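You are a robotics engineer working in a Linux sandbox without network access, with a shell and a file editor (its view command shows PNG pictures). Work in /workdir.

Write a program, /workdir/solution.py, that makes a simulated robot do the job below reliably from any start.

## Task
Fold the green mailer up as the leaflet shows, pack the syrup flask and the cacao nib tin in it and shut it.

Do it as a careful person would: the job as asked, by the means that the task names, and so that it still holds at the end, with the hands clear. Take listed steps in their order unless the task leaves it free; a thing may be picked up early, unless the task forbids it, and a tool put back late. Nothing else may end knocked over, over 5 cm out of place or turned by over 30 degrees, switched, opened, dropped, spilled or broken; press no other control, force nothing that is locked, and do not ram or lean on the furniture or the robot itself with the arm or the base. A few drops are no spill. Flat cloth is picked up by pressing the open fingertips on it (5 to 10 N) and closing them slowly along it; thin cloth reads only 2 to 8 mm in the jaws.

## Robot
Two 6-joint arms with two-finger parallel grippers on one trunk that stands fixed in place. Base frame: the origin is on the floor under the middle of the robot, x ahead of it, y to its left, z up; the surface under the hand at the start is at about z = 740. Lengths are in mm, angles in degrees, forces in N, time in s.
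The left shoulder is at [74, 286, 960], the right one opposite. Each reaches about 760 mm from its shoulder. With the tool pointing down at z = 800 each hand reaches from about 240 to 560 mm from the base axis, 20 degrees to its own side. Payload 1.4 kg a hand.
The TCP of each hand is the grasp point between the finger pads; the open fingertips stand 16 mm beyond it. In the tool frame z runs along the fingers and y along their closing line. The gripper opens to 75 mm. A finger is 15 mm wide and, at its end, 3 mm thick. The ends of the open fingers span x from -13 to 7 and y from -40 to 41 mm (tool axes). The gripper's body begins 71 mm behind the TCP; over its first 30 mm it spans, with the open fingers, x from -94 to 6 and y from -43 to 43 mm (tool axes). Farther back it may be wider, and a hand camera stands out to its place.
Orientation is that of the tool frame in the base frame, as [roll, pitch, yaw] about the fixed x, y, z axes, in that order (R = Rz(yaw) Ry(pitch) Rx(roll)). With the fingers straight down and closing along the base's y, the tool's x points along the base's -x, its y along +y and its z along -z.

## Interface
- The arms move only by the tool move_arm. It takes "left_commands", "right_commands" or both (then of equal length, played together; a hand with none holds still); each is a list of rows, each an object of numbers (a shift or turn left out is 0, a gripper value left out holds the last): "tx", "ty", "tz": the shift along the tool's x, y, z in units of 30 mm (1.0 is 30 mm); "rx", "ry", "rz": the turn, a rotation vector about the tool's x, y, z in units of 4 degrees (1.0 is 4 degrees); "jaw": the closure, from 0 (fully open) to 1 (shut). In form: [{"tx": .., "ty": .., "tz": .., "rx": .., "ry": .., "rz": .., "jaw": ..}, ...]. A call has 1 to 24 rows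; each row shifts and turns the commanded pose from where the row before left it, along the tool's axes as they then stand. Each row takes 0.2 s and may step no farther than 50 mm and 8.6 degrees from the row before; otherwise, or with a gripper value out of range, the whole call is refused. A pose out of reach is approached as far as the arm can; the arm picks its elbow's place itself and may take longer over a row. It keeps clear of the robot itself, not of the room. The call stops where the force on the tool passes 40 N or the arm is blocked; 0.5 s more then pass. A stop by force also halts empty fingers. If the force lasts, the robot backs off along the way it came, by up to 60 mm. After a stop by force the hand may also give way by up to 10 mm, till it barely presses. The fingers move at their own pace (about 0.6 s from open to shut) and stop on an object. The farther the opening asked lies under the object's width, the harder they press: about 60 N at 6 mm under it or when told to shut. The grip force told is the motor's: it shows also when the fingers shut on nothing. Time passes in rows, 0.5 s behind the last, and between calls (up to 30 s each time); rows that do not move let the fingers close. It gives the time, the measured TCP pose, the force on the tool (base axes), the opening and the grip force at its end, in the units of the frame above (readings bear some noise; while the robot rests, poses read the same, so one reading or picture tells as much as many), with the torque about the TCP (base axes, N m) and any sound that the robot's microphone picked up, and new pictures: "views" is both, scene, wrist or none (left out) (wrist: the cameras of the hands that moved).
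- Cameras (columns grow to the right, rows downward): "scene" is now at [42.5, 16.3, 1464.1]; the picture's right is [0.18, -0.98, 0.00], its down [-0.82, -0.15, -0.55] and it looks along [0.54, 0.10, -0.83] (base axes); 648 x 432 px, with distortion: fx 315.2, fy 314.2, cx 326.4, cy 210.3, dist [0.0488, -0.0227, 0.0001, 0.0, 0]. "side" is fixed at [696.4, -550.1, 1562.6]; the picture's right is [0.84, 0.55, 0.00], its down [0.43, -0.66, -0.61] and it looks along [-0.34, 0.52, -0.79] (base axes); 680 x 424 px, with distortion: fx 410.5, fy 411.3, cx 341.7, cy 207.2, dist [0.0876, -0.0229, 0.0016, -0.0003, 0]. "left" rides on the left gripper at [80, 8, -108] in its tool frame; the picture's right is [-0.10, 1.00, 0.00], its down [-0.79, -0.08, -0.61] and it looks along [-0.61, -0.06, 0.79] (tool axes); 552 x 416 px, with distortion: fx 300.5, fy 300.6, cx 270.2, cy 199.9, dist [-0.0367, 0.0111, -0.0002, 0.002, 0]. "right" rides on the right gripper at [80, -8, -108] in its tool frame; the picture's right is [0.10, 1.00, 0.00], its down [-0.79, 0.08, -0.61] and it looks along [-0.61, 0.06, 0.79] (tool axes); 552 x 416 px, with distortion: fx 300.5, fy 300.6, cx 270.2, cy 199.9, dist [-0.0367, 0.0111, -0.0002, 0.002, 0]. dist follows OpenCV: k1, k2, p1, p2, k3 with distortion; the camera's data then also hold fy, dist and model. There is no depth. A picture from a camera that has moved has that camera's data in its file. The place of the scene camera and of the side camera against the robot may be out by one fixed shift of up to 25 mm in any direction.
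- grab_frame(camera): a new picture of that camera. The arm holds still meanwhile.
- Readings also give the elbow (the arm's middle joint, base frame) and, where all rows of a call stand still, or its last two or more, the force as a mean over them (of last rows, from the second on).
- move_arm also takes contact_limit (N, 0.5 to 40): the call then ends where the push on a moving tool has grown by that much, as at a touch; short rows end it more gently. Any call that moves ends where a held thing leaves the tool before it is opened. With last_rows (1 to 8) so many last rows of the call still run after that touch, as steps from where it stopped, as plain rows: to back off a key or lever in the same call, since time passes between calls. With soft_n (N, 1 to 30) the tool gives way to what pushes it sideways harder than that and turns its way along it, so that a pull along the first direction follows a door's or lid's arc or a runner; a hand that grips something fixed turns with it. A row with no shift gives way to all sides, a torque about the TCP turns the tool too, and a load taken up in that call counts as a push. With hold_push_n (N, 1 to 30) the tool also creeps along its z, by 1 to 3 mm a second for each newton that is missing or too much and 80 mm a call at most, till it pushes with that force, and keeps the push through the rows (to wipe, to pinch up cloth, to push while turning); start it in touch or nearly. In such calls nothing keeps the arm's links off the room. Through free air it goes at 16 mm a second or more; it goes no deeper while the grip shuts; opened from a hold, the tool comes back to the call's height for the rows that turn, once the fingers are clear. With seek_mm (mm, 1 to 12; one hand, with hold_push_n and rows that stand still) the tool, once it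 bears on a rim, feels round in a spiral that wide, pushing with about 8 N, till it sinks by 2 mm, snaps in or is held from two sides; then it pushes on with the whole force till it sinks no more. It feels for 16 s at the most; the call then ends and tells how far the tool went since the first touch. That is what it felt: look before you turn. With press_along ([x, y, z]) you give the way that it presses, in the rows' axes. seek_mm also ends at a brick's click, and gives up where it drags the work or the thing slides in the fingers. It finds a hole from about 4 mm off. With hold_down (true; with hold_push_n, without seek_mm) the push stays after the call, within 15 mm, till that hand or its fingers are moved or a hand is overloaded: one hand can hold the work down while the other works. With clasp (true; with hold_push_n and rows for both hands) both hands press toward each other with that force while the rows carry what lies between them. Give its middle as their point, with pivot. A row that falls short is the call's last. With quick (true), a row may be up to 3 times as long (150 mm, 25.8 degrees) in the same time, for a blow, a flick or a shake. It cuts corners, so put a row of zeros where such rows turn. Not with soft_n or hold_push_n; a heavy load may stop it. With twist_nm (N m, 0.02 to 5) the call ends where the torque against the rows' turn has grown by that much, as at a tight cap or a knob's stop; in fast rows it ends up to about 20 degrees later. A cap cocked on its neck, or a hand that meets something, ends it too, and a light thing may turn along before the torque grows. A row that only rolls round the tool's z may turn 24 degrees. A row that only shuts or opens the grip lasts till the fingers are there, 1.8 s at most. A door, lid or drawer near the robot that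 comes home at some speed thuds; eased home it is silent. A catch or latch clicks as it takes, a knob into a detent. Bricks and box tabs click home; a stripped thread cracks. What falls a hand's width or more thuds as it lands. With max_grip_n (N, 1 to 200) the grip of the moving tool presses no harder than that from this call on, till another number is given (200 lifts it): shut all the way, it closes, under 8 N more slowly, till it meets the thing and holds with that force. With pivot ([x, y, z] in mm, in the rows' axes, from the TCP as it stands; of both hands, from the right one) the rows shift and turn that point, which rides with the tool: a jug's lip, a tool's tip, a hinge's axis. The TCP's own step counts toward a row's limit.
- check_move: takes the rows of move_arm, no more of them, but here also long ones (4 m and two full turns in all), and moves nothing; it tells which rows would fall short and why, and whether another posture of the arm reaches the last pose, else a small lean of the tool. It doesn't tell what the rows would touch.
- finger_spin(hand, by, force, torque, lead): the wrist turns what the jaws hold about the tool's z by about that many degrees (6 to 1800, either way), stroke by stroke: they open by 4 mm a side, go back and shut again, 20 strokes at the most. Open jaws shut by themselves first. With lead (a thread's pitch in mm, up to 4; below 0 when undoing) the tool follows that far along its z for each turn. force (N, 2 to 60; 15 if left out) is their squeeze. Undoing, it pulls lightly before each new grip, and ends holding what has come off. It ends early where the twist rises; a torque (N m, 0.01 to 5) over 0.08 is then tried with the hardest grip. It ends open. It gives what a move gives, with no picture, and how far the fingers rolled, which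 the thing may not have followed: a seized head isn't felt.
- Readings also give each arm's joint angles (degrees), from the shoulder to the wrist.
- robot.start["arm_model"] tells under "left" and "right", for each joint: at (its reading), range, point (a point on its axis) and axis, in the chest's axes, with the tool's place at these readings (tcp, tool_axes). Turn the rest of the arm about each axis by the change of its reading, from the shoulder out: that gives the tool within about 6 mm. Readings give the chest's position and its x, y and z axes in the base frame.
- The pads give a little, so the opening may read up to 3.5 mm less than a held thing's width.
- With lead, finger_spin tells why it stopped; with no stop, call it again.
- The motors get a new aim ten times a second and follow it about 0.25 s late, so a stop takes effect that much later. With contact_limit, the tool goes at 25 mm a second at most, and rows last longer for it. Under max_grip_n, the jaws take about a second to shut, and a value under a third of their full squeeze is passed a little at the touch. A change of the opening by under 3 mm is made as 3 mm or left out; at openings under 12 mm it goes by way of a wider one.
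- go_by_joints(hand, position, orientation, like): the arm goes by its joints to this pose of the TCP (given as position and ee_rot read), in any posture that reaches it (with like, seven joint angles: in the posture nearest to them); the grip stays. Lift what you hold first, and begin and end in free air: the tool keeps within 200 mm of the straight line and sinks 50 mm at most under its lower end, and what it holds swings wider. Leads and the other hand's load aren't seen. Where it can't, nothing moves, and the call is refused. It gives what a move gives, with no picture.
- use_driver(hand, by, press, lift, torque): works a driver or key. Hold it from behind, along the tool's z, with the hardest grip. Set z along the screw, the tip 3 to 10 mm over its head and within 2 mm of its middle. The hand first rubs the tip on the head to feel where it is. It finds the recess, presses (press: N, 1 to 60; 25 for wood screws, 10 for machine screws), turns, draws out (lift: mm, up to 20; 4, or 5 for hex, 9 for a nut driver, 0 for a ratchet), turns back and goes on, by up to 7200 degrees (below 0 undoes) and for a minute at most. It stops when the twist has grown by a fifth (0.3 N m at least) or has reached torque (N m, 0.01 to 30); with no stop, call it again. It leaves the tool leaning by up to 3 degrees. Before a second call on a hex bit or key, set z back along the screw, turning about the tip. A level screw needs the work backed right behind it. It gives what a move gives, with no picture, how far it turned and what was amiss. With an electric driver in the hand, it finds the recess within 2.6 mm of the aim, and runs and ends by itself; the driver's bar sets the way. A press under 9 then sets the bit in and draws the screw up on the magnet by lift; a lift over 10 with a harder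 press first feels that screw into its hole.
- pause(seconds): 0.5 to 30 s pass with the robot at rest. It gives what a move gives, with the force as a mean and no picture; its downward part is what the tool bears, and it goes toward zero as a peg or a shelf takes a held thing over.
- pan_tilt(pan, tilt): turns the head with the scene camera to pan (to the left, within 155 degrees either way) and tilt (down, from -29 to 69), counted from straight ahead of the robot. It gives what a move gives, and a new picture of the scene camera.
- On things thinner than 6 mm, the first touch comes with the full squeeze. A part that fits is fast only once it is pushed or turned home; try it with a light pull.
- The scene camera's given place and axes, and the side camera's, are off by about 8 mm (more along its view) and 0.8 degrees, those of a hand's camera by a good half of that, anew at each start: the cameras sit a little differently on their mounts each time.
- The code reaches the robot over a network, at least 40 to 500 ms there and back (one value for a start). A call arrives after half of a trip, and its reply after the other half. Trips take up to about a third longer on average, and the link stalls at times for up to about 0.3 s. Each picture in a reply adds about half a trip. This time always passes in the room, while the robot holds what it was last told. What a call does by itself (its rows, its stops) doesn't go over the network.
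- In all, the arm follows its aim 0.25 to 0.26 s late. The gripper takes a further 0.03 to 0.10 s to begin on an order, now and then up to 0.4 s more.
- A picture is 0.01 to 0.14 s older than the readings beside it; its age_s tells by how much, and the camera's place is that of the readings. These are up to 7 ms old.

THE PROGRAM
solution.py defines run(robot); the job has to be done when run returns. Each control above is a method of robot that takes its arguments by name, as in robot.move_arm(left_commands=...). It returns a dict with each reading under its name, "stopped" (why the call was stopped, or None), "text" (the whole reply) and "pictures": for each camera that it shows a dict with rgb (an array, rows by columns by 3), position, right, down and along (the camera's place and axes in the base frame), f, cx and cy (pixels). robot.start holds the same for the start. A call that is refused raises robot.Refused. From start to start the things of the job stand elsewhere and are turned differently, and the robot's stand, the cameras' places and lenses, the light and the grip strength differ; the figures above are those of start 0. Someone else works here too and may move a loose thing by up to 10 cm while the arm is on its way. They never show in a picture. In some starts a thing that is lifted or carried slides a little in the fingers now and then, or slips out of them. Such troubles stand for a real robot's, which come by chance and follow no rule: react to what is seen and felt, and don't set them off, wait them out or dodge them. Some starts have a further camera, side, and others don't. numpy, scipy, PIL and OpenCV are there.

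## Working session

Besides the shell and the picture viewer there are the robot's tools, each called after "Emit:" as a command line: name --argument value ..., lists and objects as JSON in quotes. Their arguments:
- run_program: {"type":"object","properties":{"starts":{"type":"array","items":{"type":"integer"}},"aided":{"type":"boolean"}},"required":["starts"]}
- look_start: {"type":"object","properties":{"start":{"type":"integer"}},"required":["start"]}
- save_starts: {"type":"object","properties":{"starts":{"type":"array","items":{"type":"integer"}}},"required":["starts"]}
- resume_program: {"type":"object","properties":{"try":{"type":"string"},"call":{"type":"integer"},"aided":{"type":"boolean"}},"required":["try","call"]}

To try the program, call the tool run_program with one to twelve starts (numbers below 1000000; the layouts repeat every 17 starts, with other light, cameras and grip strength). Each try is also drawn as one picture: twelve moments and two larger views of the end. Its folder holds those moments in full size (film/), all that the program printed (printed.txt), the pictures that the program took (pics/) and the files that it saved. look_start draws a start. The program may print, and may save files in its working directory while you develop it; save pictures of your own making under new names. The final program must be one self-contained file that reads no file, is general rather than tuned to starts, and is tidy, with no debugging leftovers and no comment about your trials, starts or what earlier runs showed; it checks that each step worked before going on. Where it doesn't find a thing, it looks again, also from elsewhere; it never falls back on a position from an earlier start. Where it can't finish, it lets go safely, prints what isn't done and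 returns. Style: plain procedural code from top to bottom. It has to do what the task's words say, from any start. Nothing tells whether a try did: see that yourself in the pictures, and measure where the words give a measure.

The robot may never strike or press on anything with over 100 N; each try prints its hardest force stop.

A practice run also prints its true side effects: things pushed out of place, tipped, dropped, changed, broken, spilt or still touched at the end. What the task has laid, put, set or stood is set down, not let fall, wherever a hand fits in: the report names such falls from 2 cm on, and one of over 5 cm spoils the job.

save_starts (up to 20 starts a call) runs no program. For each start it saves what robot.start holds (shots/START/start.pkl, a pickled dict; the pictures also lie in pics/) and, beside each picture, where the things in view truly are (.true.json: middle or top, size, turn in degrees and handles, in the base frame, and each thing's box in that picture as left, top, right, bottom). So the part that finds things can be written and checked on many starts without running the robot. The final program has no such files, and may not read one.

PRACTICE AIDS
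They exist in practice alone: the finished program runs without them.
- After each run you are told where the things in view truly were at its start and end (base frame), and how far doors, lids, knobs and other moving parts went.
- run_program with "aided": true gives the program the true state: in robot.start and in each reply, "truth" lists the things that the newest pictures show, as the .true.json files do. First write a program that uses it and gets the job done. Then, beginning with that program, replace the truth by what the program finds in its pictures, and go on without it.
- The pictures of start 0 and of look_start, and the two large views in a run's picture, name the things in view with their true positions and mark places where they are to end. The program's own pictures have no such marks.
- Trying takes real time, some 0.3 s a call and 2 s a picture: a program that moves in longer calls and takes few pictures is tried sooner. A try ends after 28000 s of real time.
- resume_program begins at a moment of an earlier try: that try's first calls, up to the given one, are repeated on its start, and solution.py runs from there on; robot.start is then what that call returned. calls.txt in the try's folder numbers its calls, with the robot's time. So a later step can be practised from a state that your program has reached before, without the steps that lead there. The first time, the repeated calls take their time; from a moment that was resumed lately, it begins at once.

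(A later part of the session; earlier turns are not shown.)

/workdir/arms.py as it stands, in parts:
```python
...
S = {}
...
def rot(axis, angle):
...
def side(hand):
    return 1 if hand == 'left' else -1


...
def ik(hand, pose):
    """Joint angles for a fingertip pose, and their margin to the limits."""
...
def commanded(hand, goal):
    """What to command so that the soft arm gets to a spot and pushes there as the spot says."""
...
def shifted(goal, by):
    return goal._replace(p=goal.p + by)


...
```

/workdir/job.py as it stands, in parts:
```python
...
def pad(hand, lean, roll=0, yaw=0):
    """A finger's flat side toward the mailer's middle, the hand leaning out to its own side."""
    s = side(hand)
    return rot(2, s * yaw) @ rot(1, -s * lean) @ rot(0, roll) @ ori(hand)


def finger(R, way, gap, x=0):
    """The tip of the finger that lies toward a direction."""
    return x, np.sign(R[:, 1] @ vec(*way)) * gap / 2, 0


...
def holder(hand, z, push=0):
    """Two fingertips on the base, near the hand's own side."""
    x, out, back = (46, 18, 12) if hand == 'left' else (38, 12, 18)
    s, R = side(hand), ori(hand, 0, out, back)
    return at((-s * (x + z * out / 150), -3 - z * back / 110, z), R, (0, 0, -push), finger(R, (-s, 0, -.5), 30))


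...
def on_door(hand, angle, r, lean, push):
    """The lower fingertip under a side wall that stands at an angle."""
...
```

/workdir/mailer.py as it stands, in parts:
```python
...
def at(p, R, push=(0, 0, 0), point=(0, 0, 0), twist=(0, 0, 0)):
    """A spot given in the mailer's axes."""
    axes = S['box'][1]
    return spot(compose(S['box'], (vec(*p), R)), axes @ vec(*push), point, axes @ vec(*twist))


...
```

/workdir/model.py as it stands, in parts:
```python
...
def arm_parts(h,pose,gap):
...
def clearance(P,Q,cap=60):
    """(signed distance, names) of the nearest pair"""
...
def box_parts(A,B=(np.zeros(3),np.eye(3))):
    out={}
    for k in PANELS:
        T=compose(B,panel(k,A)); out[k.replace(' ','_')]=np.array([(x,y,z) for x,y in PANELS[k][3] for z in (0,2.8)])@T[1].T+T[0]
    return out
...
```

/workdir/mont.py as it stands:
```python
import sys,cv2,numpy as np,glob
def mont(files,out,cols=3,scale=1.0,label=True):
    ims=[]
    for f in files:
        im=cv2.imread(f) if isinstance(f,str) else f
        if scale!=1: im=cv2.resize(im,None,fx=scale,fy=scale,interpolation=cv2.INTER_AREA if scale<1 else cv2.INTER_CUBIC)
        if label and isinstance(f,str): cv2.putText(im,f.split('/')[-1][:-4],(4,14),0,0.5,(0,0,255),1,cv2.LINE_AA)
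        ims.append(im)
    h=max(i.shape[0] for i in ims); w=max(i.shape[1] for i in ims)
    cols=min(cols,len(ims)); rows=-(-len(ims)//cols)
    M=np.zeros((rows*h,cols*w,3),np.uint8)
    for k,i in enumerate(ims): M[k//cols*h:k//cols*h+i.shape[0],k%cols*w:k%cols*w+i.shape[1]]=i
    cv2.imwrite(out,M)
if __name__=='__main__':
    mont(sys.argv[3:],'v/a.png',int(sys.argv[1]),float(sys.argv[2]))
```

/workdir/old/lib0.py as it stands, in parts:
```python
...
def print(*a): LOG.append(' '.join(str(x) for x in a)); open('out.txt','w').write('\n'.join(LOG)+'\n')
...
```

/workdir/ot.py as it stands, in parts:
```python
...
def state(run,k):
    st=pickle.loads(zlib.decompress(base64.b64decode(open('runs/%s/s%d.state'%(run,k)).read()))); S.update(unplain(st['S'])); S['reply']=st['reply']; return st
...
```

```bash
cd /workdir; awk '/== STAGE 14/{f=1} f' runs/047_start1/out.txt | cut -c1-215 | sed -n 8,36p; grep -E "^16[89]|^170" runs/047_start1/out.txt | cut -c1-250; grep -h RESEAT runs/047_start*/out.txt | head -20
```

```text
287 t632 shut_lid:731 r(-3 -38 113) lag(0 5 -4) F(2 0 6) o46 | lid=43
288 t633 shut_lid:731 r(-3 -45 93) lag(0 8 -3) F(0 0 5) o46 | syrup=(426 -2 754 -91 0) cacao=(425 8 775 89 0) lid=56 tuck=118
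289 t634 shut_lid:731 r(-3 -47 75) lag(0 11 1) F(1 0 5) o46 | box=(399 11 741 -91 0) syrup=(427 -1 754 -92 0) cacao=(427 9 775 88 0) lid=69 tuck=116
290 t636 shut_lid:739 r(3 -16 84) lag(-6 9 9) F(-1 2 1) o53 | box=(396 10 741 -91 0) syrup=(424 -2 754 -91 0) cacao=(424 8 775 89 0) lid=81 tuck=98
291 t638 shut_lid:740 r(4 -14 80) lag(-7 5 7) F(1 -1 2) o66 | box=(395 10 741 -91 0) syrup=(423 -2 754 -91 0) cacao=(423 8 775 89 0) lid=83 tuck=96
292 t640 shut_lid:742 r(-1 -13 73) lag(-3 -1 -4) F(2 0 15) o66 | lid=91 tuck=88
293 t642 shut_lid:743 r(-3 -22 145) lag(0 8 5) F(0 1 -1) o66 | 
294 t645 park:17 r(345 -94 193) lag(4 3 2) F(-1 0 -1) o66 | 
295   SURVEY shut_lid:745 (388 5 -92) true (395 10 741 -91 0) amiss 0.03 lid 73/91 tuck 5/88 cpu 0.9 | 
== RESULT 14 shut_lid False | box=(395 10 741 -91 0) syrup=(423 -2 754 -91 0) cacao=(423 8 775 89 0) Llin=88 Ltop=92 Rlin=90 Lfe=90 Lwal=90 Rtop=90 Lbe=90 back=91 front=89 Lwin=93 lid=91 Rbe=90 Rwal=90 Rfe=90 Rwin=9
296 t652 shut_lid:726 r(-3 15 226) lag(0 -1 -6) F(1 -1 -1) o69 | 
297 t654 shut_lid:728 r(1 1 170) lag(-4 -2 7) F(1 -1 -1) o69 | 
298 t656 shut_lid:729 r(4 6 142) lag(-7 0 18) F(1 -2 1) o69 | 
299 t657 shut_lid:729 r(1 8 157) lag(-4 -2 20) F(2 -5 -1) o69 | 
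300 t658 shut_lid:730 r(4 7 142) lag(-7 -1 15) F(0 2 1) o46 | 
301 t659 shut_lid:730 r(5 3 156) lag(-8 2 17) F(0 0 -1) o46 | 
302 t661 shut_lid:731 r(4 -24 131) lag(-7 13 13) F(0 3 0) o46 | 
303 t662 shut_lid:731 r(0 -32 124) lag(-8 17 15) F(-1 3 0) o46 | 
304 t663 shut_lid:731 r(1 -41 106) lag(-12 21 18) F(-1 3 0) o46 | 
305 t665 shut_lid:731 r(-2 -43 92) lag(-12 22 20) F(-1 1 1) o46 | 
306 t666 shut_lid:731 r(-2 -44 76) lag(-13 21 21) F(-1 2 1) o46 | 
307 t668 shut_lid:739 r(11 -23 70) lag(-14 21 21) F(1 -1 1) o52 | 
308 t669 shut_lid:740 r(11 -23 70) lag(-15 19 16) F(1 -3 0) o66 | 
309 t671 shut_lid:742 r(5 -20 71) lag(-9 10 -2) F(4 -1 17) o65 | 
310 t673 shut_lid:743 r(-1 -19 145) lag(-3 10 5) F(0 1 -1) o66 | 
311 t677 park:17 r(346 -91 193) lag(2 4 2) F(0 2 -1) o66 | 
312   SURVEY shut_lid:745 (388 6 -92) true (395 10 741 -91 0) amiss 0.04 lid 72/92 tuck 6/88 cpu 1.1 | 
== RESULT 14 shut_lid False | box=(395 10 741 -91 0) syrup=(423 -2 754 -91 0) cacao=(423 8 775 89 0) Llin=88 Ltop=92 Rlin=90 Lfe=90 Lwal=90 Rtop=90 Lbe=90 back=91 front=89 Lwin=93 lid=92 Rbe=90 Rwal=90 Rfe=90 Rwin=9
313 t683 shut_lid:726 r(-2 12 223) lag(-1 2 -2) F(1 -4 -1) o69 | 
168 t393 scoop:214 l(-247 -5 48) lag(2 0 2) F(0 1 2) o40 | 
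169 t395 scoop:215 l(-247 -8 1) lag(4 3 -1) F(0 -1 0) o40 | box=(381 8 742 -87 0) !! stopped in row 3 (left hand): the force on the tool passed its limit at 40 N (the readings are from after the stop); the commanded pose is now the mea
172 t398 RESEAT right (3 2 -9) (0 -1 0) (0 1 -2) (0 0 0) None
```

View /workdir/runs/047_start1/film.png

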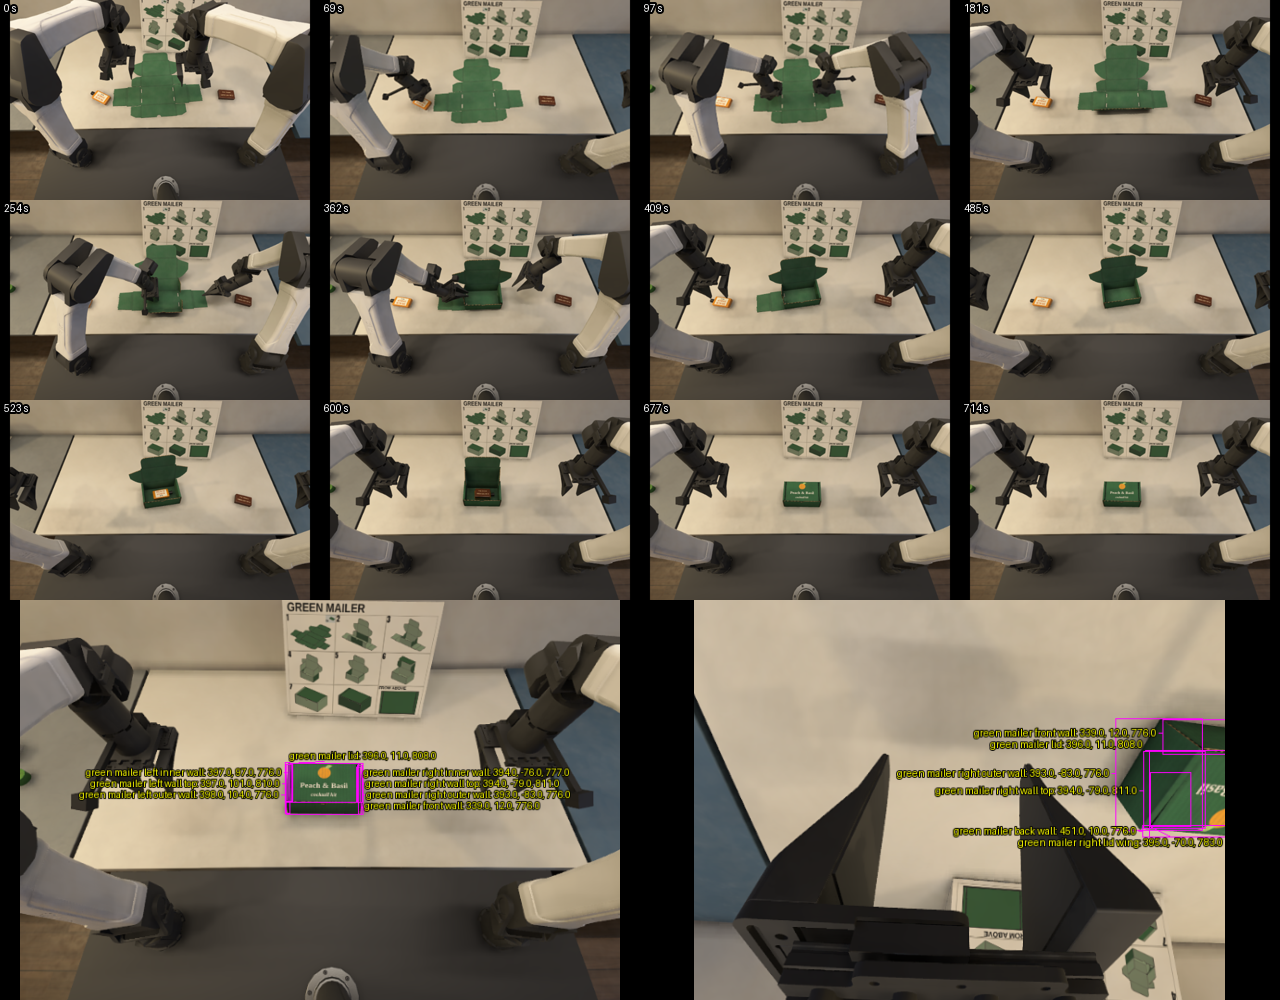

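```bash
cd /workdir; for s in 5 10; do echo "--- $s"; awk '/== STAGE 8/{f=1} f' runs/047_start$s/out.txt | cut -c1-150 | grep -v -E "hold:|park:|draw_wall:42[13]|withdraw" | sed -n 1,36p; done
```

```text
--- 5
== STAGE 8 close_right_wall call 132 t 352.9 real 1466
133   SURVEY close_right_wall:528 (370 3 -90) true (375 5 741 -89 0) amiss 0.00 back 44/47 front 56/55 Lfe 93/89 Lbe 84/80 Rwal 60/61 Rtop 7/1 Rlin -4
136 t367 close_right_wall:534 l(-121 2 128) lag(1 -2 -3) F(0 3 0) o30 | 
138 t371 draw_wall:424 l(-76 65 73) lag(2 -2 -3) F(-1 -1 6) o24 | back=45
139 t373 draw_wall:425 l(-75 18 64) lag(1 8 2) F(0 0 6) o24 | back=86 Rwal=58 Rbe=85
140 t376 draw_wall:427 l(-75 17 96) lag(0 1 1) F(0 0 -1) o24 | back=67 Rbe=81
142 t379 draw_wall:424 l(-74 -39 74) lag(0 -8 -4) F(1 1 5) o24 | Lfe=92 front=59
143 t381 draw_wall:425 l(-75 -18 67) lag(1 -8 -1) F(0 1 4) o24 | front=77
144 t383 draw_wall:427 l(-75 -20 100) lag(1 2 1) F(0 -1 -2) o24 | Lfe=89 front=71
145 t385 close_end_walls:438 l(-72 0 100) lag(0 0 -2) F(0 0 0) o75 | 
146 t386 close_end_walls:439 l(-70 1 86) lag(-2 -1 -4) F(0 2 -1) o75 | 
147 t389 close_end_walls:440 l(-73 4 71) lag(1 -4 -3) F(-1 2 10) o74 | 
148 t390 close_end_walls:442 l(-75 4 66) lag(3 -4 0) F(0 0 13) o49 | front=82 back=76
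149 t392 close_end_walls:443 l(-77 6 60) lag(5 -6 2) F(1 -1 17) o29 | Lfe=86 front=90 back=83 Lbe=77 Rbe=83
150 t394 close_end_walls:444 l(-77 4 57) lag(5 -4 1) F(-2 0 20) o19 | front=92
151   SURVEY close_right_wall:540 (371 2 -90) true (375 5 741 -89 0) amiss 0.00 back 83/83 front 93/92 cpu 0.7 | 
153 t400 close_right_wall:548 r(217 -13 167) lag(-2 -1 -2) F(1 2 -1) o30 | 
154 t402 roll_wall:516 r(237 -13 33) lag(-2 -1 -1) F(-2 0 1) o21 | box=(375 5 742 -89 0)
155 t405 wrap:470 r(125 -13 53) lag(0 -1 -3) F(2 -1 1) o58 | Rwal=88 Rbe=89
156 t407 wrap:471 r(103 -18 52) lag(-4 4 2) F(2 0 1) o58 | Rwal=90 Rtop=43 Rlin=11
157 t408 wrap:471 r(98 -18 54) lag(-3 4 1) F(3 -1 1) o58 | Rtop=45
158 t411 wrap:472 r(102 -26 74) lag(-4 12 -19) F(5 -5 17) o58 | box=(375 5 741 -89 0) Rtop=68 Rlin=24
159 t414 wrap:473 r(91 -24 82) lag(5 10 -69) F(0 -1 3) o35 | box=(373 4 741 -89 0) front=82 Rtop=65 Rlin=30 !! stopped in row 8 (right hand): the forc
  WITHDRAW stopped in row 8 (right hand): the force on the tool passed its limit at 42 N (the readings are from after the stop); the commanded pose is
161     box=(374 5 741 -89 0)
170   SURVEY close_right_wall:528 (374 16 -92) true (376 18 741 -92 0) amiss 0.01 back 68/67 front 69/71 Lfe 89/87 Lbe 80/77 Rwal 63/62 Rtop -5/38 Rli
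173 t445 close_right_wall:534 l(-120 3 130) lag(0 -3 -5) F(0 0 1) o39 | 
174 t447 close_end_walls:438 l(-72 3 103) lag(0 -3 -5) F(-1 0 -1) o75 | 
175 t448 close_end_walls:439 l(-71 4 88) lag(-1 -4 -6) F(-1 0 1) o75 | 
176 t449 close_end_walls:439 l(-71 0 86) lag(-1 -4 -4) F(-1 1 0) o75 | 
177 t452 close_end_walls:440 l(-75 1 70) lag(3 -5 -2) F(0 2 9) o75 | Lfe=88
178 t453 close_end_walls:442 l(-76 3 66) lag(4 -7 0) F(-1 1 14) o50 | Lfe=86 front=82 back=74
179 t455 close_end_walls:443 l(-77 4 60) lag(5 -8 2) F(-2 1 16) o29 | front=89 back=82 Lbe=75 Rwal=59 Rbe=83
180 t456 close_end_walls:444 l(-78 5 56) lag(6 -9 2) F(-2 -2 19) o18 | Lfe=84 back=85
181   SURVEY close_right_wall:540 (374 15 -92) true (376 18 741 -92 0) amiss 0.00 back 81/85 front 87/88 cpu 0.8 | 
182 t461 close_right_wall:543 l(-73 0 101) lag(1 0 -1) F(0 -1 -1) o19 | Lfe=86 front=71 back=67 Lbe=77 Rbe=81
--- 10
== STAGE 8 close_right_wall call 132 t 319.4 real 1368
133   SURVEY close_right_wall:528 (374 0 -89) true (360 -6 741 -90 0) amiss 0.00 back 45/47 front 55/54 Lfe 86/82 Lbe 82/78 Rwal 58/60 Rtop 11/-1 Rlin
136 t332 close_right_wall:534 l(-121 4 128) lag(1 -4 -3) F(0 0 1) o30 | 
138 t336 draw_wall:424 l(-75 65 72) lag(1 -3 -2) F(0 -1 5) o24 | back=45
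139 t338 draw_wall:425 l(-75 17 62) lag(1 9 4) F(-1 -1 6) o24 | Rbe=84 back=86 Rwal=57 lid=-2
140 t340 draw_wall:427 l(-75 15 95) lag(0 2 2) F(0 1 -1) o24 | Rbe=80 back=67
142 t343 draw_wall:424 l(-75 -44 72) lag(1 -5 -2) F(0 0 5) o24 | Lfe=84 front=57
143 t345 draw_wall:425 l(-74 -19 65) lag(0 -7 1) F(0 0 5) o24 | Lfe=86 front=77
144 t347 draw_wall:427 l(-75 -21 97) lag(1 3 3) F(0 1 -1) o24 | Lfe=82 front=70
145 t348 close_end_walls:438 l(-71 0 98) lag(-1 0 0) F(-1 -1 0) o75 | 
146 t349 close_end_walls:439 l(-71 2 83) lag(-1 -2 -1) F(0 -1 1) o75 | 
147 t352 close_end_walls:440 l(-73 1 69) lag(1 -1 -1) F(-2 -2 12) o75 | Lfe=84
148 t353 close_end_walls:442 l(-74 2 65) lag(2 -2 1) F(0 0 14) o50 | Lfe=82 front=81 back=76
149 t354 close_end_walls:443 l(-76 3 59) lag(4 -3 3) F(-1 -1 18) o29 | Rbe=83 Lfe=79 front=90 Lbe=76 back=83
150 t356 close_end_walls:444 l(-77 2 56) lag(5 -2 2) F(-2 -1 21) o18 | front=92 Rfe=88
151   SURVEY close_right_wall:540 (374 -1 -89) true (360 -6 741 -90 0) amiss 0.00 back 84/83 front 93/92 cpu 0.9 | 
153 t362 close_right_wall:548 r(216 -16 164) lag(-1 2 1) F(-1 -1 -1) o30 | 
154 t364 roll_wall:516 r(237 -16 34) lag(-2 2 -2) F(-2 -1 1) o20 | 
155 t367 wrap:470 r(123 -16 50) lag(2 2 0) F(1 1 -1) o58 | Rtop=1 Rbe=89 Rwal=89
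156 t368 wrap:471 r(101 -18 51) lag(-2 4 3) F(4 -2 2) o57 | Rlin=11 Rtop=47 Rfe=90
157 t369 wrap:471 r(98 -19 54) lag(-1 5 4) F(3 1 -1) o57 | 
158 t372 wrap:472 r(102 -28 79) lag(-4 14 -24) F(5 -5 20) o57 | box=(360 -6 741 -90 0) Rlin=24 Rtop=68
159 t374 wrap:473 r(87 -31 86) lag(9 17 -73) F(0 0 3) o44 | box=(358 -1 741 -90 0) Rtop=66 front=82 !! stopped in row 7 (right hand): the force on the
  WITHDRAW stopped in row 7 (right hand): the force on the tool passed its limit at 47 N (the readings are from after the stop); the commanded pose is
161     
170   SURVEY close_right_wall:528 (376 18 -92) true (360 13 741 -94 0) amiss 0.01 back 68/68 front 69/70 Lfe 79/77 Lbe 79/74 Rwal 62/61 Rtop 63/37 Rli
173 t402 close_right_wall:534 l(-124 3 128) lag(4 -3 -3) F(-1 2 0) o38 | 
174 t404 close_end_walls:438 l(-73 4 105) lag(1 -4 -7) F(0 0 0) o74 | 
175 t405 close_end_walls:439 l(-72 4 88) lag(0 -4 -6) F(-1 1 1) o74 | 
176 t406 close_end_walls:439 l(-72 -1 86) lag(0 -3 -4) F(-1 1 -1) o74 | 
177 t409 close_end_walls:440 l(-76 0 69) lag(4 -4 -1) F(-3 -1 10) o74 | 
178 t410 close_end_walls:442 l(-79 0 64) lag(7 -4 2) F(-1 0 14) o49 | front=81 back=76
179 t411 close_end_walls:443 l(-81 2 59) lag(9 -6 3) F(0 -1 17) o29 | Rbe=82 Lfe=73 front=87 back=82 Rwal=58
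180 t413 close_end_walls:444 l(-81 4 56) lag(9 -8 2) F(-2 -3 20) o19 | front=70 Lbe=72
181   SURVEY close_right_wall:540 (375 18 -92) true (360 13 741 -94 0) amiss 0.00 back 77/83 front 69/70 cpu 0.9 | 
182 t417 close_right_wall:543 l(-74 2 100) lag(2 -2 0) F(-1 0 -1) o19 | Rbe=80 Lbe=75 back=67
```

```bash
cd /workdir; echo "--- 13"; awk '/== STAGE 8/{f=1} f' runs/047_start13/out.txt | cut -c1-140 | grep -v -E "hold:|park:|draw_wall|withdraw|:43[89]" | sed -n 3,24p; echo "--- 6";  awk '/== STAGE 3/{f=1} f' runs/047_start6/out.txt | cut -c1-170 | grep -v -E "drag|park:|withdraw" | sed -n 1,34p
```

```text
--- 13
149 t366 close_right_wall:534 l(-122 5 128) lag(2 -5 -3) F(0 0 1) o30 | 
162 t388 close_end_walls:440 l(-76 4 68) lag(4 -6 0) F(-1 0 10) o74 | back=63 front=73
163 t389 close_end_walls:442 l(-79 4 64) lag(7 -6 2) F(-1 1 11) o50 | Lbe=64 back=74 front=78
164 t391 close_end_walls:443 l(-83 4 56) lag(11 -6 6) F(-3 1 16) o29 | Lfe=64 Lbe=58 back=83 front=86
165 t392 close_end_walls:444 l(-85 4 51) lag(13 -6 7) F(-4 -1 19) o18 | back=87 front=90 lid=-6 Rbe=87
166   SURVEY close_right_wall:540 (352 21 -88) true (361 21 741 -88 0) amiss 0.00 back 83/87 front 90/90 cpu 0.8 | 
168 t399 close_right_wall:548 r(212 -11 169) lag(3 -3 -4) F(0 -1 1) o30 | 
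169 t401 roll_wall:516 r(232 -9 36) lag(3 -5 -4) F(0 -2 1) o20 | 
170 t404 wrap:470 r(119 -7 57) lag(6 -7 -7) F(0 1 0) o58 | Rwal=90 Rbe=90
171 t405 wrap:471 r(95 -13 59) lag(4 -1 -5) F(4 1 0) o58 | box=(363 16 747 -87 3) Rtop=53 Rlin=11
172 t406 wrap:471 r(95 -12 59) lag(8 -2 -10) F(2 0 3) o58 | 
173 t407 wrap:471 r(97 -10 56) lag(10 -4 -12) F(0 0 2) o59 | box=(363 16 746 -87 2) front=92
174 t408 wrap:471 r(97 -10 55) lag(12 -4 -13) F(1 0 2) o58 | box=(363 16 745 -87 2) Lfe=57
175 t411 wrap:472 r(98 -18 56) lag(0 4 -1) F(2 -2 2) o58 | box=(363 16 742 -87 0) Lwal=1 Lbe=51 Rtop=67 Rlin=48
176 t413 wrap:473 r(97 -14 19) lag(-1 0 -6) F(2 0 2) o35 | Rlin=91
177 t414 wrap:474 r(99 -15 18) lag(-3 1 -5) F(1 1 2) o35 | 
178 t416 wrap:474 r(98 -14 15) lag(-2 0 -7) F(2 0 2) o35 | 
179 t418 wrap:477 r(93 -12 14) lag(-2 -1 -6) F(1 0 2) o8 | Rtop=64 Rlin=115
180 t420 sink_tabs:491 r(86 -9 15) lag(5 -5 -7) F(1 1 20) o8 | box=(363 16 741 -87 0)
181 t422 sink_tabs:493 r(86 -9 14) lag(5 -5 -5) F(0 1 19) o9 | 
182 t424 sink_tabs:493 r(86 -9 13) lag(5 -4 -5) F(0 1 19) o9 | Rtop=66
183 t425 sink_tabs:493 r(86 -10 10) lag(5 -4 -2) F(1 1 18) o9 | 
--- 6
== STAGE 3 raise_end_walls call 31 t 70.6 real 341
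33   SURVEY straighten:167 (323 -152 -79) true (321 -153 741 -79 0) amiss 0.00 cpu 0.2 | 
42   SURVEY straighten:167 (329 -25 -83) true (328 -25 742 -84 0) amiss 0.00 cpu 1.2 | 
43 t96 lift_blank:233 l(0 -2 44) lag(0 2 -4) F(0 0 1) o66 | 
44 t99 lift_blank:234 l(5 2 15) lag(-5 -2 -10) F(0 1 18) o66 | box=(328 -25 741 -84 0)
45 t101 scoop:214 r(247 -2 52) lag(-2 -3 -2) F(0 0 1) o40 | 
46 t102 scoop:215 r(246 -4 2) lag(-3 -1 -2) F(0 -2 6) o40 | 
47 t104 scoop:217 r(234 -5 17) lag(1 0 1) F(2 -1 -2) o40 | Rlin=2 Rtop=2 Rwal=4
48 t107 scoop:219 r(246 -7 2) lag(-2 2 1) F(1 0 6) o40 | Rwal=0
49 t109 scoop:221 r(213 -8 3) lag(2 3 1) F(2 0 0) o40 | Rwal=5
50 t111 lift_blank:237 r(203 10 28) lag(-2 0 3) F(1 3 -2) o40 | Rlin=5 Rtop=6 Rwal=12
51 t112 lift_blank:238 r(200 10 32) lag(1 0 -1) F(-2 0 1) o2 | box=(329 -25 741 -83 0) Rlin=8 Rtop=8
52 t116 lift_blank:244 l(-122 -70 330) lag(0 1 2) F(0 1 0) o75 | box=(329 -25 742 -84 0)
53 t120 lift_blank:245 r(146 -18 221) lag(-2 0 1) F(2 2 -1) o2 | box=(344 28 948 -97 48) Rlin=-2 Rtop=-2 Rwal=3 back=3
54 t121 lift_blank:248 l(-100 0 257) lag(0 1 -7) F(0 0 1) o75 | 
55 t124 lift_blank:249 l(-101 5 256) lag(2 3 0) F(-2 0 1) o2 | box=(354 28 957 -101 47) Rwal=8 back=0
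56 t125 lift_blank:254 r(146 -17 221) lag(-2 0 0) F(-1 0 -1) o40 | Rwal=4
57 t129 lift_blank:255 r(348 -90 200) lag(-1 -2 0) F(1 1 1) o40 | box=(354 28 957 -102 47)
58 t132 fold_back_wall:274 l(-43 28 52) lag(-2 4 3) F(-1 0 -1) o2 | box=(381 -2 854 -46 42) front=28 back=14 lid=12
59 t136 fold_back_wall:276 l(-52 -17 13) lag(6 49 -13) F(-2 -14 13) o2 | box=(424 69 783 -47 45) Rfe=-4 Rbe=2 front=94 back=45 lid=0
60 t140 fold_back_wall:277 l(-42 24 -6) lag(-3 7 6) F(-4 0 1) o2 | box=(371 -10 796 -46 26) Rfe=-2 Rwal=2 front=32 back=18
61 t141 fold_back_wall:278 l(-44 28 -4) lag(-2 3 4) F(0 0 -1) o10 | box=(387 5 762 -48 20) front=40
62 t144 fold_front_wall:293 l(7 -31 121) lag(-3 0 0) F(1 0 0) o10 | box=(386 6 757 -48 16) back=16
63 t145 fold_front_wall:294 l(7 -31 121) lag(-2 0 0) F(1 0 0) o0 | 
  WITHDRAW the left hand missed the card
65     
71   SURVEY straighten:167 (395 10 -47) true (386 6 757 -48 16) amiss 0.17 cpu 1.5 | 
80   SURVEY straighten:167 (346 1 -78) true (337 0 755 -79 13) amiss 0.16 cpu 1.6 | 
88   SURVEY straighten:167 (331 0 -84) true (323 0 755 -85 14) amiss 0.16 cpu 1.3 | 
89 t198 lift_blank:233 l(1 -1 44) lag(-1 1 -4) F(-2 -2 2) o66 | 
90 t200 lift_blank:234 l(6 4 14) lag(-6 -4 -9) F(1 0 18) o66 | box=(321 0 741 -85 0)
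91 t202 scoop:214 r(246 -2 51) lag(-1 -3 -1) F(0 -1 0) o40 | 
92 t203 scoop:215 r(245 -3 2) lag(-2 -2 -2) F(1 -1 7) o40 | 
93 t206 scoop:217 r(232 -6 18) lag(3 1 0) F(2 0 -1) o40 | Rwal=7
```

```bash
cd /workdir; echo "--- 2"; grep -E "RESULT|WITHDRAW" runs/047_start2/out.txt | cut -c1-90; awk '/== STAGE 9/{f=1} f' runs/047_start2/out.txt | cut -c1-150 | grep -v -E "park:|withdraw" | sed -n 1,32p
```

```text
--- 2
== RESULT 0 measure_arms True | box=(287 2 741 -89 0) syrup=(522 306 751 67 0) cacao=(456 
== RESULT 1 clear_item True | box=(287 2 741 -89 0) syrup=(439 427 751 82 0) cacao=(456 -2
== RESULT 2 clear_item True | box=(287 2 741 -89 0) syrup=(439 427 751 82 0) cacao=(436 -4
== RESULT 3 raise_end_walls True | box=(369 3 741 -89 0) syrup=(439 427 751 82 0) cacao=(4
== RESULT 4 straighten True | box=(369 3 741 -89 0) syrup=(439 427 751 82 0) cacao=(436 -4
== RESULT 5 fold_ears True | box=(369 3 741 -89 0) syrup=(439 427 751 82 0) cacao=(436 -42
== RESULT 6 fold_ears True | box=(369 3 741 -89 0) syrup=(439 427 751 82 0) cacao=(436 -42
== RESULT 7 crease_right_wall True | box=(369 3 741 -89 0) syrup=(439 427 751 82 0) cacao=
  WITHDRAW stopped in row 8 (right hand): the force on the tool passed its limit at 44 N (
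  WITHDRAW the end walls do not stand up
== RESULT 8 close_right_wall True | box=(368 8 741 -91 0) syrup=(439 427 751 82 0) cacao=(
== RESULT 9 close_left_wall False | box=(373 -8 741 -93 0) syrup=(439 427 751 82 0) cacao=
== RESULT 9 close_left_wall False | box=(373 -11 741 -94 0) syrup=(439 427 751 82 0) cacao
== RESULT 9 close_left_wall False | box=(373 -11 741 -94 0) syrup=(439 427 751 82 0) cacao
  WITHDRAW the end walls do not stand up
== STAGE 9 close_left_wall call 271 t 583.2 real 2282
272   SURVEY close_left_wall:557 (371 12 -90) true (368 8 741 -91 0) amiss 0.00 Lwal -1/0 Ltop 2/1 Llin 3/1 back 88/88 front 89/91 Lfe 86/86 Lbe 91/84
273 t588 close_left_wall:562 r(92 -8 39) lag(-2 0 -3) F(0 0 2) o44 | 
274 t590 close_left_wall:563 r(91 -7 39) lag(-1 -1 -3) F(0 -1 2) o9 | box=(368 8 742 -91 0)
275 t591 close_left_wall:564 r(89 -5 39) lag(1 -3 -3) F(-1 3 11) o9 | 
276 t594 scoop:214 l(-246 3 58) lag(1 -8 -8) F(0 1 1) o40 | 
277 t595 scoop:215 l(-244 0 3) lag(1 -5 -3) F(0 1 1) o40 | 
278 t598 scoop:217 l(-235 -2 21) lag(0 -3 -2) F(-4 -2 0) o40 | Llin=3 Ltop=3 Lwal=5
279 t600 scoop:219 l(-246 -1 5) lag(2 -4 -1) F(-1 2 -1) o40 | Llin=1 Ltop=1 Lwal=0
280 t603 scoop:221 l(-232 5 6) lag(17 -10 -1) F(-11 -1 4) o40 | box=(370 1 741 -92 0)
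281 t605 raise_door:397 l(-211 15 28) lag(38 -20 1) F(-14 -2 4) o75 | box=(373 -10 742 -93 0) Llin=9 Rlin=86 Ltop=7
282 t608 raise_door:398 l(-93 0 71) lag(-6 -5 -10) F(-1 1 0) o75 | box=(373 -10 741 -93 0)
283 t609 raise_door:398 l(-99 -3 69) lag(-7 -2 -8) F(0 0 0) o75 | 
284 t612 close_left_wall:569 l(-237 -1 105) lag(0 -4 -4) F(1 0 0) o75 | Llin=42 Ltop=0
285   SURVEY close_left_wall:570 (376 -7 -93) true (373 -10 741 -93 0) amiss 0.01 Lwal 3/0 cpu 0.6 | 
286 t615 scoop:214 l(-246 1 57) lag(1 -6 -7) F(0 1 1) o40 | box=(373 -9 741 -93 0)
287 t617 scoop:215 l(-245 -1 3) lag(2 -4 -3) F(0 -1 2) o40 | Llin=18 Ltop=-3
288 t620 scoop:217 l(-224 1 25) lag(-11 -6 -6) F(0 2 0) o40 | Llin=37 Ltop=0
289 t622 scoop:219 l(-247 2 8) lag(3 -7 -3) F(0 0 1) o40 | Llin=31
290 t626 scoop:221 l(-210 -6 8) lag(-5 1 -2) F(0 0 -1) o40 | 
291 t627 raise_door:397 l(-179 -2 35) lag(5 -3 -6) F(-1 0 0) o75 | Llin=63 Ltop=5 Lwal=7
292 t630 raise_door:398 l(-97 -1 69) lag(-3 -4 -8) F(-3 -1 1) o75 | Lwal=0
293 t633 close_left_wall:569 l(-237 -1 106) lag(0 -4 -5) F(2 -3 0) o75 | Llin=56 Ltop=0
294   SURVEY close_left_wall:570 (376 -5 -94) true (373 -9 741 -93 0) amiss 0.03 Lwal -10/0 cpu 0.6 | 
295 t637 scoop:214 l(-246 0 56) lag(1 -5 -6) F(0 1 1) o40 | 
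296 t638 scoop:215 l(-245 2 4) lag(2 -7 -4) F(0 -1 2) o40 | Llin=18 Ltop=-4
297 t641 scoop:217 l(-223 -1 25) lag(-12 -4 -5) F(0 0 0) o40 | Llin=39 Ltop=-2
298 t644 scoop:219 l(-245 -2 6) lag(1 -3 -1) F(-1 2 0) o40 | Llin=31
299 t647 scoop:221 l(-211 -6 8) lag(-4 1 -2) F(1 0 0) o40 | box=(373 -8 741 -93 0) Llin=39
300 t649 raise_door:397 l(-177 -2 34) lag(3 -3 -5) F(0 -2 0) o75 | Llin=72 Ltop=3 Lwal=6
301 t651 raise_door:398 l(-97 -2 69) lag(-2 -3 -8) F(-2 2 -1) o75 | Lwal=0
302 t654 close_left_wall:569 l(-238 -1 106) lag(0 -4 -5) F(1 -2 1) o75 | Llin=57 Ltop=0
```

```bash
cd /workdir; awk '/== STAGE 8/{f=1} f' runs/047_start13/out.txt | cut -c1-150 | grep -v -E "hold:|park:|draw_wall|:43[89]|sink_tabs:493" | sed -n 22,52p; echo; grep -E "park:|STAGE|!!" runs/047_start13/out.txt | sed -e 's/F([^)]*)//g' | cut -c1-130 | head -42
```

```text
184 t427 sink_tabs:494 r(86 -3 21) lag(4 -5 -6) F(0 -2 0) o30 | box=(365 14 746 -85 3) Lwal=3 Rtop=56 Rlin=106
185 t430 sink_tabs:495 r(147 -2 137) lag(3 -8 -7) F(0 -2 0) o30 | box=(365 12 752 -85 7) Lwal=7 Lbe=63 back=65 front=89 Rwal=71 Rbe=84 Rtop=37 Rlin=68
186   SURVEY roll_wall:519 (392 18 -77) true (365 12 752 -85 7) amiss 0.13 Rwal 74/71 Rtop 33/37 Rlin 7/68 cpu 2.8 | 
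187 t437 roll_wall:516 r(234 -8 37) lag(1 -6 -5) F(-2 -3 2) o20 | 
188 t440 wrap:470 r(119 -7 57) lag(6 -7 -7) F(1 3 -2) o58 | box=(365 12 752 -85 6)
189 t442 wrap:471 r(93 -12 56) lag(6 -2 -2) F(1 3 -1) o58 | Rwal=89 Rbe=89
190 t443 wrap:471 r(96 -14 55) lag(10 0 -3) F(0 0 0) o58 | 
191 t444 wrap:471 r(99 -14 54) lag(10 0 -3) F(0 -1 0) o58 | Rwal=82 Rbe=86
192 t447 wrap:472 r(98 -10 61) lag(0 -4 -6) F(3 -2 4) o58 | box=(375 14 761 -80 12) Lwal=12 back=69 front=86 Rwal=89 Rbe=89 Rtop=40 Rlin=100 Rwin=24
193 t449 wrap:473 r(85 8 33) lag(11 -22 -20) F(3 0 5) o36 | box=(384 18 747 -74 3) Lwal=3 front=91 Rtop=37 Rlin=114 Rwin=53
194 t451 wrap:474 r(86 7 32) lag(10 -21 -19) F(3 -1 5) o37 | box=(384 18 746 -74 3) Rtop=39 Rlin=112 Rwin=56
195 t452 wrap:474 r(84 10 27) lag(12 -45 -33) F(4 1 10) o37 | box=(384 18 741 -74 0) Lwal=1 Lfe=54 Rwin=62
196 t453 wrap:474 r(81 10 28) lag(15 -69 -48) F(4 2 11) o37 | Rwin=66
197 t456 wrap:477 r(67 12 31) lag(24 -71 -50) F(2 0 12) o33 | Rlin=114
198 t458 sink_tabs:489 r(67 12 31) lag(24 -71 -50) F(1 1 12) o33 | 
199 t460 sink_tabs:489 r(67 12 30) lag(24 -71 -50) F(1 1 11) o33 | 
200 t462 sink_tabs:491 r(64 11 25) lag(27 -71 -45) F(2 3 25) o33 | Rtop=41
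204 t470 sink_tabs:494 r(89 -6 21) lag(1 -2 -6) F(0 -1 0) o38 | box=(382 0 748 -76 5) Lfe=28 front=78 Rtop=37 Rlin=115
205 t474 sink_tabs:495 r(150 -26 106) lag(0 16 24) F(-4 -5 -6) o41 | box=(395 -56 817 -93 19) Llin=32 Ltop=11 Lwal=-36 Lfe=57 front=71 Rtop=33 Rlin=11
206   SURVEY roll_wall:519 (470 -75 -69) true (395 -56 817 -93 19) amiss 0.15 Rwal 91/89 Rtop 32/33 Rlin 120/112 cpu 2.6 | 
207 t478 seat_wall:503 r(116 -17 122) lag(-50 14 -22) F(-2 -4 -2) o32 | box=(478 -103 844 -96 23) Llin=12 Rwin=-5 !! SHORT
  WITHDRAW a place is out of reach
209     box=(486 -99 851 -98 23)
210 t481 withdraw:756 l(-235 -67 12) lag(1 -3 0) F(0 0 0) o39 | 
211 t483 withdraw:757 l(-267 -55 76) lag(1 -1 0) F(1 0 0) o39 | box=(487 -98 853 -98 24)
212 t484 withdraw:760 l(-267 -55 149) lag(1 -1 1) F(1 1 -2) o39 | box=(487 -96 854 -98 24) Ltop=-1
213 t488 withdraw:761 l(-452 -18 195) lag(0 -1 0) F(1 1 0) o39 | box=(486 -93 852 -99 24)
214 t490 withdraw:756 r(108 -5 142) lag(0 -13 -14) F(-1 -1 -1) o48 | box=(486 -88 790 -104 53) Lwal=-12 back=55 Rwal=70 Rbe=84 Rlin=69 Rwin=0
215 t491 withdraw:757 r(97 -46 110) lag(44 20 82) F(1 1 0) o48 | box=(485 -87 790 -104 54) !! SHORT
217   SURVEY close_right_wall:528 (470 -75 -69) true (485 -87 790 -104 54) amiss 0.21 back 83/55 front 90/71 Lfe 71/57 Lbe 72/63 Rwal 90/70 Rtop 90/32
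  WITHDRAW the mailer is not seen as expected

== STAGE 0 measure_arms call 0 t 0.0 real 0
1 t4 park:17 l(231 503 950) lag(-1 -3 0)  o75 r(228 -499 950) lag(2 -1 0)  o75 | box=(423 70 741 -70 0) syrup=(560 445 751 65 0) c
11 t33 park:17 l(-475 -157 208) lag(-1 2 2)  o0 | 
20 t59 park:17 r(523 -156 210) lag(1 1 0)  o0 | 
== STAGE 1 clear_item syrup flask call 21 t 58.8 real 306
22 t64 park:17 l(-467 -27 212) lag(1 0 -2)  o0 r(474 -366 212) lag(0 -1 -2)  o0 | 
29 t79 park:17 l(-465 -23 210) lag(-1 -3 0)  o0 | 
== STAGE 2 clear_item cacao nib tin call 30 t 79.4 real 385
37 t96 park:17 r(474 -366 210) lag(0 -1 0)  o0 | 
== STAGE 3 raise_end_walls call 38 t 96.2 real 456
39 t99 park:17 l(-294 -26 195) lag(-1 1 0)  o0 r(342 -259 194) lag(2 3 1)  o0 | 
47 t118 park:17 l(-295 -24 194) lag(-1 1 1)  o0 r(341 -257 193) lag(2 0 2)  o0 | 
75 t192 park:17 l(-333 -79 194) lag(-2 1 1)  o74 r(344 -79 195) lag(1 1 0)  o40 | 
== STAGE 4 straighten (368, 0, -90) (14, 20, 4) call 76 t 192.4 real 947
== STAGE 5 fold_ears left call 77 t 192.4 real 951
92 t236 park:17 l(-332 -73 196) lag(0 -2 -1)  o0 r(345 -85 193) lag(2 3 2)  o30 | 
== STAGE 6 fold_ears right call 92 t 235.7 real 1086
106 t276 park:17 l(-331 -74 194) lag(-1 0 1)  o30 r(347 -82 194) lag(1 -1 1)  o0 | 
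== STAGE 7 crease_right_wall call 106 t 275.6 real 1212
118 t303 raise_door:398 r(68 -10 50) lag(-17 5 5)  o75 |  !! SHORT
121 t305 withdraw:756 l(-31 -11 10) lag(-2 8 1)  o49 | box=(377 9 741 -89 0) back=39 !! SHORT
128 t319 hold:334 l(-89 -48 5) lag(43 45 -2)  o30 |  !! stopped in row 9 (left hand): the force on the tool passed its limit at 41
144 t354 park:17 l(-319 -51 197) lag(0 0 -2)  o30 r(358 -66 197) lag(3 -7 -2)  o75 | 
== STAGE 8 close_right_wall call 145 t 353.7 real 1492
207 t478 seat_wall:503 r(116 -17 122) lag(-50 14 -22)  o32 | box=(478 -103 844 -96 23) Llin=12 Rwin=-5 !! SHORT
215 t491 withdraw:757 r(97 -46 110) lag(44 20 82)  o48 | box=(485 -87 790 -104 54) !! SHORT
222 t502 withdraw:757 r(99 -45 113) lag(43 22 93)  o68 |  !! SHORT
229 t512 withdraw:757 r(101 -44 115) lag(43 20 94)  o75 |  !! SHORT
234 t517 withdraw:757 r(101 -50 119) lag(45 28 93)  o75 |  !! SHORT
```

```bash
cd /workdir; cat ot.py; sed -n '/^11[5-9] \|^12[0-3] /p' runs/047_start13/out.txt | cut -c1-170; cat > /tmp/t1.py <<'EOF'
exec(open('ot.py').read())
import model
state('047_start13',7)
print(S['place'])
for push,bias in ((3.8,0),(3.8,10),(3.8,20),(3.8,30)):
    g=shifted(on_door('right',122,62,30,push),S['box'][1]@[-bias,0,0]); c=commanded('right',g)
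    for hp in (18,0):
        l=commanded('left',holder('left',3,hp))
        print(push,bias,hp,np.int32(ik('right',c)[0]),round(ik('right',c)[1]),model.clearance(model.arm_parts('left',l,30),model.arm_parts('right',c,75),60), model.clearance({k:v for k,v in model.arm_parts('right',c,75).items() if k!='upper'},{'':model.PLATE},60))
EOF
python3 /tmp/t1.py
```

```text
"""offline helpers: load a stage state and pictures"""
import json,glob,sys,time,pickle,zlib,base64,re,os
exec(''.join(open(f).read() for f in ('arms.py','cams.py','mailer.py','eyes.py','job.py')))
import mont
np.set_printoptions(precision=1,suppress=True,linewidth=200)
def unplain(x):
    if isinstance(x,tuple) and x and isinstance(x[0],str) and x[0]=='Spot': return Spot(*x[1:])
    if isinstance(x,dict): return {k:unplain(v) for k,v in x.items()}
    return x
def state(run,k):
    st=pickle.loads(zlib.decompress(base64.b64decode(open('runs/%s/s%d.state'%(run,k)).read()))); S.update(unplain(st['S'])); S['reply']=st['reply']; return st
def pic(f):
    p=json.load(open(f[:-4]+'.json')); p['rgb']=cv2.imread(f)[:,:,::-1].copy(); return p
def call_pics(run):
    """picture files by call number"""
    return sorted(glob.glob('runs/%s/pics/*.png'%run))
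115 t297 raise_door:397 r(175 -7 28) lag(-1 2 1) F(2 -1 0) o75 | Rwal=18 Rtop=6 Rlin=5
116 t301 raise_door:398 r(67 -7 52) lag(-6 2 2) F(4 0 2) o75 | back=43 front=48 Rwal=119 Rbe=145 Rfe=155 Rtop=0 Rlin=1
117 t302 raise_door:398 r(67 -8 51) lag(-11 3 4) F(5 -1 2) o75 | back=41 front=46 Rwal=121
118 t303 raise_door:398 r(68 -10 50) lag(-17 5 5) F(5 0 1) o75 |  !! SHORT
120     
121 t305 withdraw:756 l(-31 -11 10) lag(-2 8 1) F(1 1 19) o49 | box=(377 9 741 -89 0) back=39 !! SHORT
122 t306 withdraw:756 r(30 -3 73) lag(0 0 0) F(4 0 1) o75 | front=44
123 t308 withdraw:757 r(47 -13 135) lag(12 4 4) F(0 1 -1) o75 | Lbe=79 back=41 front=51 Rwal=98 Rbe=101 Rfe=103
[368.    9.  -89.3]
3.8 0 18 [ 32  26 113   9  70  33] 61 (8.5, 'j5', 'f+1.2') (60, '', '')
3.8 0 0 [ 32  26 113   9  70  33] 61 (-16.1, 'body', 'f+1.0') (60, '', '')
3.8 10 18 [ 34  27 112   9  71  34] 63 (-1.6, 'j5', 'f+1.2') (60, '', '')
3.8 10 0 [ 34  27 112   9  71  34] 63 (-19.9, 'body', 'f+1.0') (60, '', '')
3.8 20 18 [ 35  28 111   9  71  36] 64 (-11.7, 'j5', 'f+1.2') (60, '', '')
3.8 20 0 [ 35  28 111   9  71  36] 64 (-23.7, 'body', 'f+1.0') (60, '', '')
3.8 30 18 [ 36  29 109   9  72  37] 65 (-21.3, 'j5', 'f+1.2') (60, '', '')
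3.8 30 0 [ 36  29 109   9  72  37] 65 (-22.2, 'body', 'f+1.0') (60, '', '')
```

```bash
cd /workdir; cat > /tmp/t1.py <<'EOF'
exec(open('ot.py').read())
import model
state('047_start13',7)
def od(angle,r,lean,push,y,roll):
    hand='right'; s, c, n = -side(hand), np.cos(np.radians(angle)), np.sin(np.radians(angle))
    R = rot(0, roll) @ pad(hand, lean)
    return at((s * (93.2 + r * c + 1.4 * n), y, 1.4 + r * n - 1.4 * c), R, (-s * push * n, 0, push * c), finger(R, (s, 0, -.5), 75, 5))
box=model.box_parts(dict(back=42,front=47,**{'left back ear':80,'left front ear':83,'right wall':122,'right back ear':147,'right front ear':155}),S['box'])
for y,roll,lean in ((-5,12,30),(10,12,30),(10,3,30),(20,5,30),(-5,12,22),(-5,12,38),(10,3,38)):
    g=od(122,62,lean,3.8,y,roll); c=commanded('right',shifted(g,S['box'][1]@[-12,0,0]))
    l=commanded('left',holder('left',3,18)); act=model.arm_parts('right',(g.p-g.R@g.point,g.R),75)
    print(y,roll,lean,model.clearance(model.arm_parts('left',l,30),model.arm_parts('right',c,75),60), model.clearance({k:v for k,v in act.items() if not k.endswith('.0')},box,30))
for hp in (18,14,10):
    l=commanded('left',holder('left',3,hp)); g=od(122,62,30,3.8,-5,12); c=commanded('right',shifted(g,S['box'][1]@[-12,0,0])); print(hp,model.clearance(model.arm_parts('left',l,30),model.arm_parts('right',c,75),60))
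EOF
python3 /tmp/t1.py
```

```text
-5 12 30 (-3.7, 'j5', 'f+1.2') (1.0, 'f+1.2', 'right_lining')
10 12 30 (-4.4, 'j5', 'f+1.2') (1.0, 'f+1.2', 'right_lining')
10 3 30 (-3.2, 'j5', 'f+1.2') (1.8, 'f+1.2', 'right_lining')
20 5 30 (-3.4, 'j5', 'f+1.2') (1.7, 'f+1.2', 'right_lining')
-5 12 22 (-18.1, 'j5', 'f+1.2') (6.9, 'f+1.2', 'right_lining')
-5 12 38 (11.2, 'j5', 'f+1.2') (-3.4, 'f+1.1', 'right_lining')
10 3 38 (10.7, 'j5', 'f+1.2') (-2.4, 'f+1.1', 'right_lining')
18 (-3.7, 'j5', 'f+1.2')
14 (-6.3, 'j5', 'f+1.2')
10 (-11.0, 'body', 'f+1.0')
```

```bash
cd /workdir; grep -h "left the tool" runs/04[67]_*/out.txt | cut -c1-260 | head -5; for f in runs/04[67]_*/out.txt; do grep -E "^[0-9]+ t[0-9]+ (measure_arms|park|drag:1(29|30|31|32)|locate|pick:60[34])" $f | tail -n +2 | grep -E "(syrup|cacao)=|box=" | grep -v "741 -[0-9]* 0)$" | sed -e 's/lag([^)]*)//g;s/F([^)]*)//g' | cut -c1-150 | sed "s|^|$(dirname $f | cut -d/ -f2) |" | head -3; done | head -20; grep -E "Someone|moved|slid|slip" runs/04[67]_*/printed.txt | head
```

```text
274 t676 close_end_walls:432 l(-98 -10 11) lag(26 69 51) F(-1 1 0) o28 | box=(398 1 741 -105 0) Lfe=13 front=83 Rtop=76 !! stopped in row 3 (left hand): the held thing left the tool; the commanded pose is now the measured one
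046_start3 26 t68 drag:132 r(312 65 26)   o0 | cacao=(583 -126 750 146 0)
```

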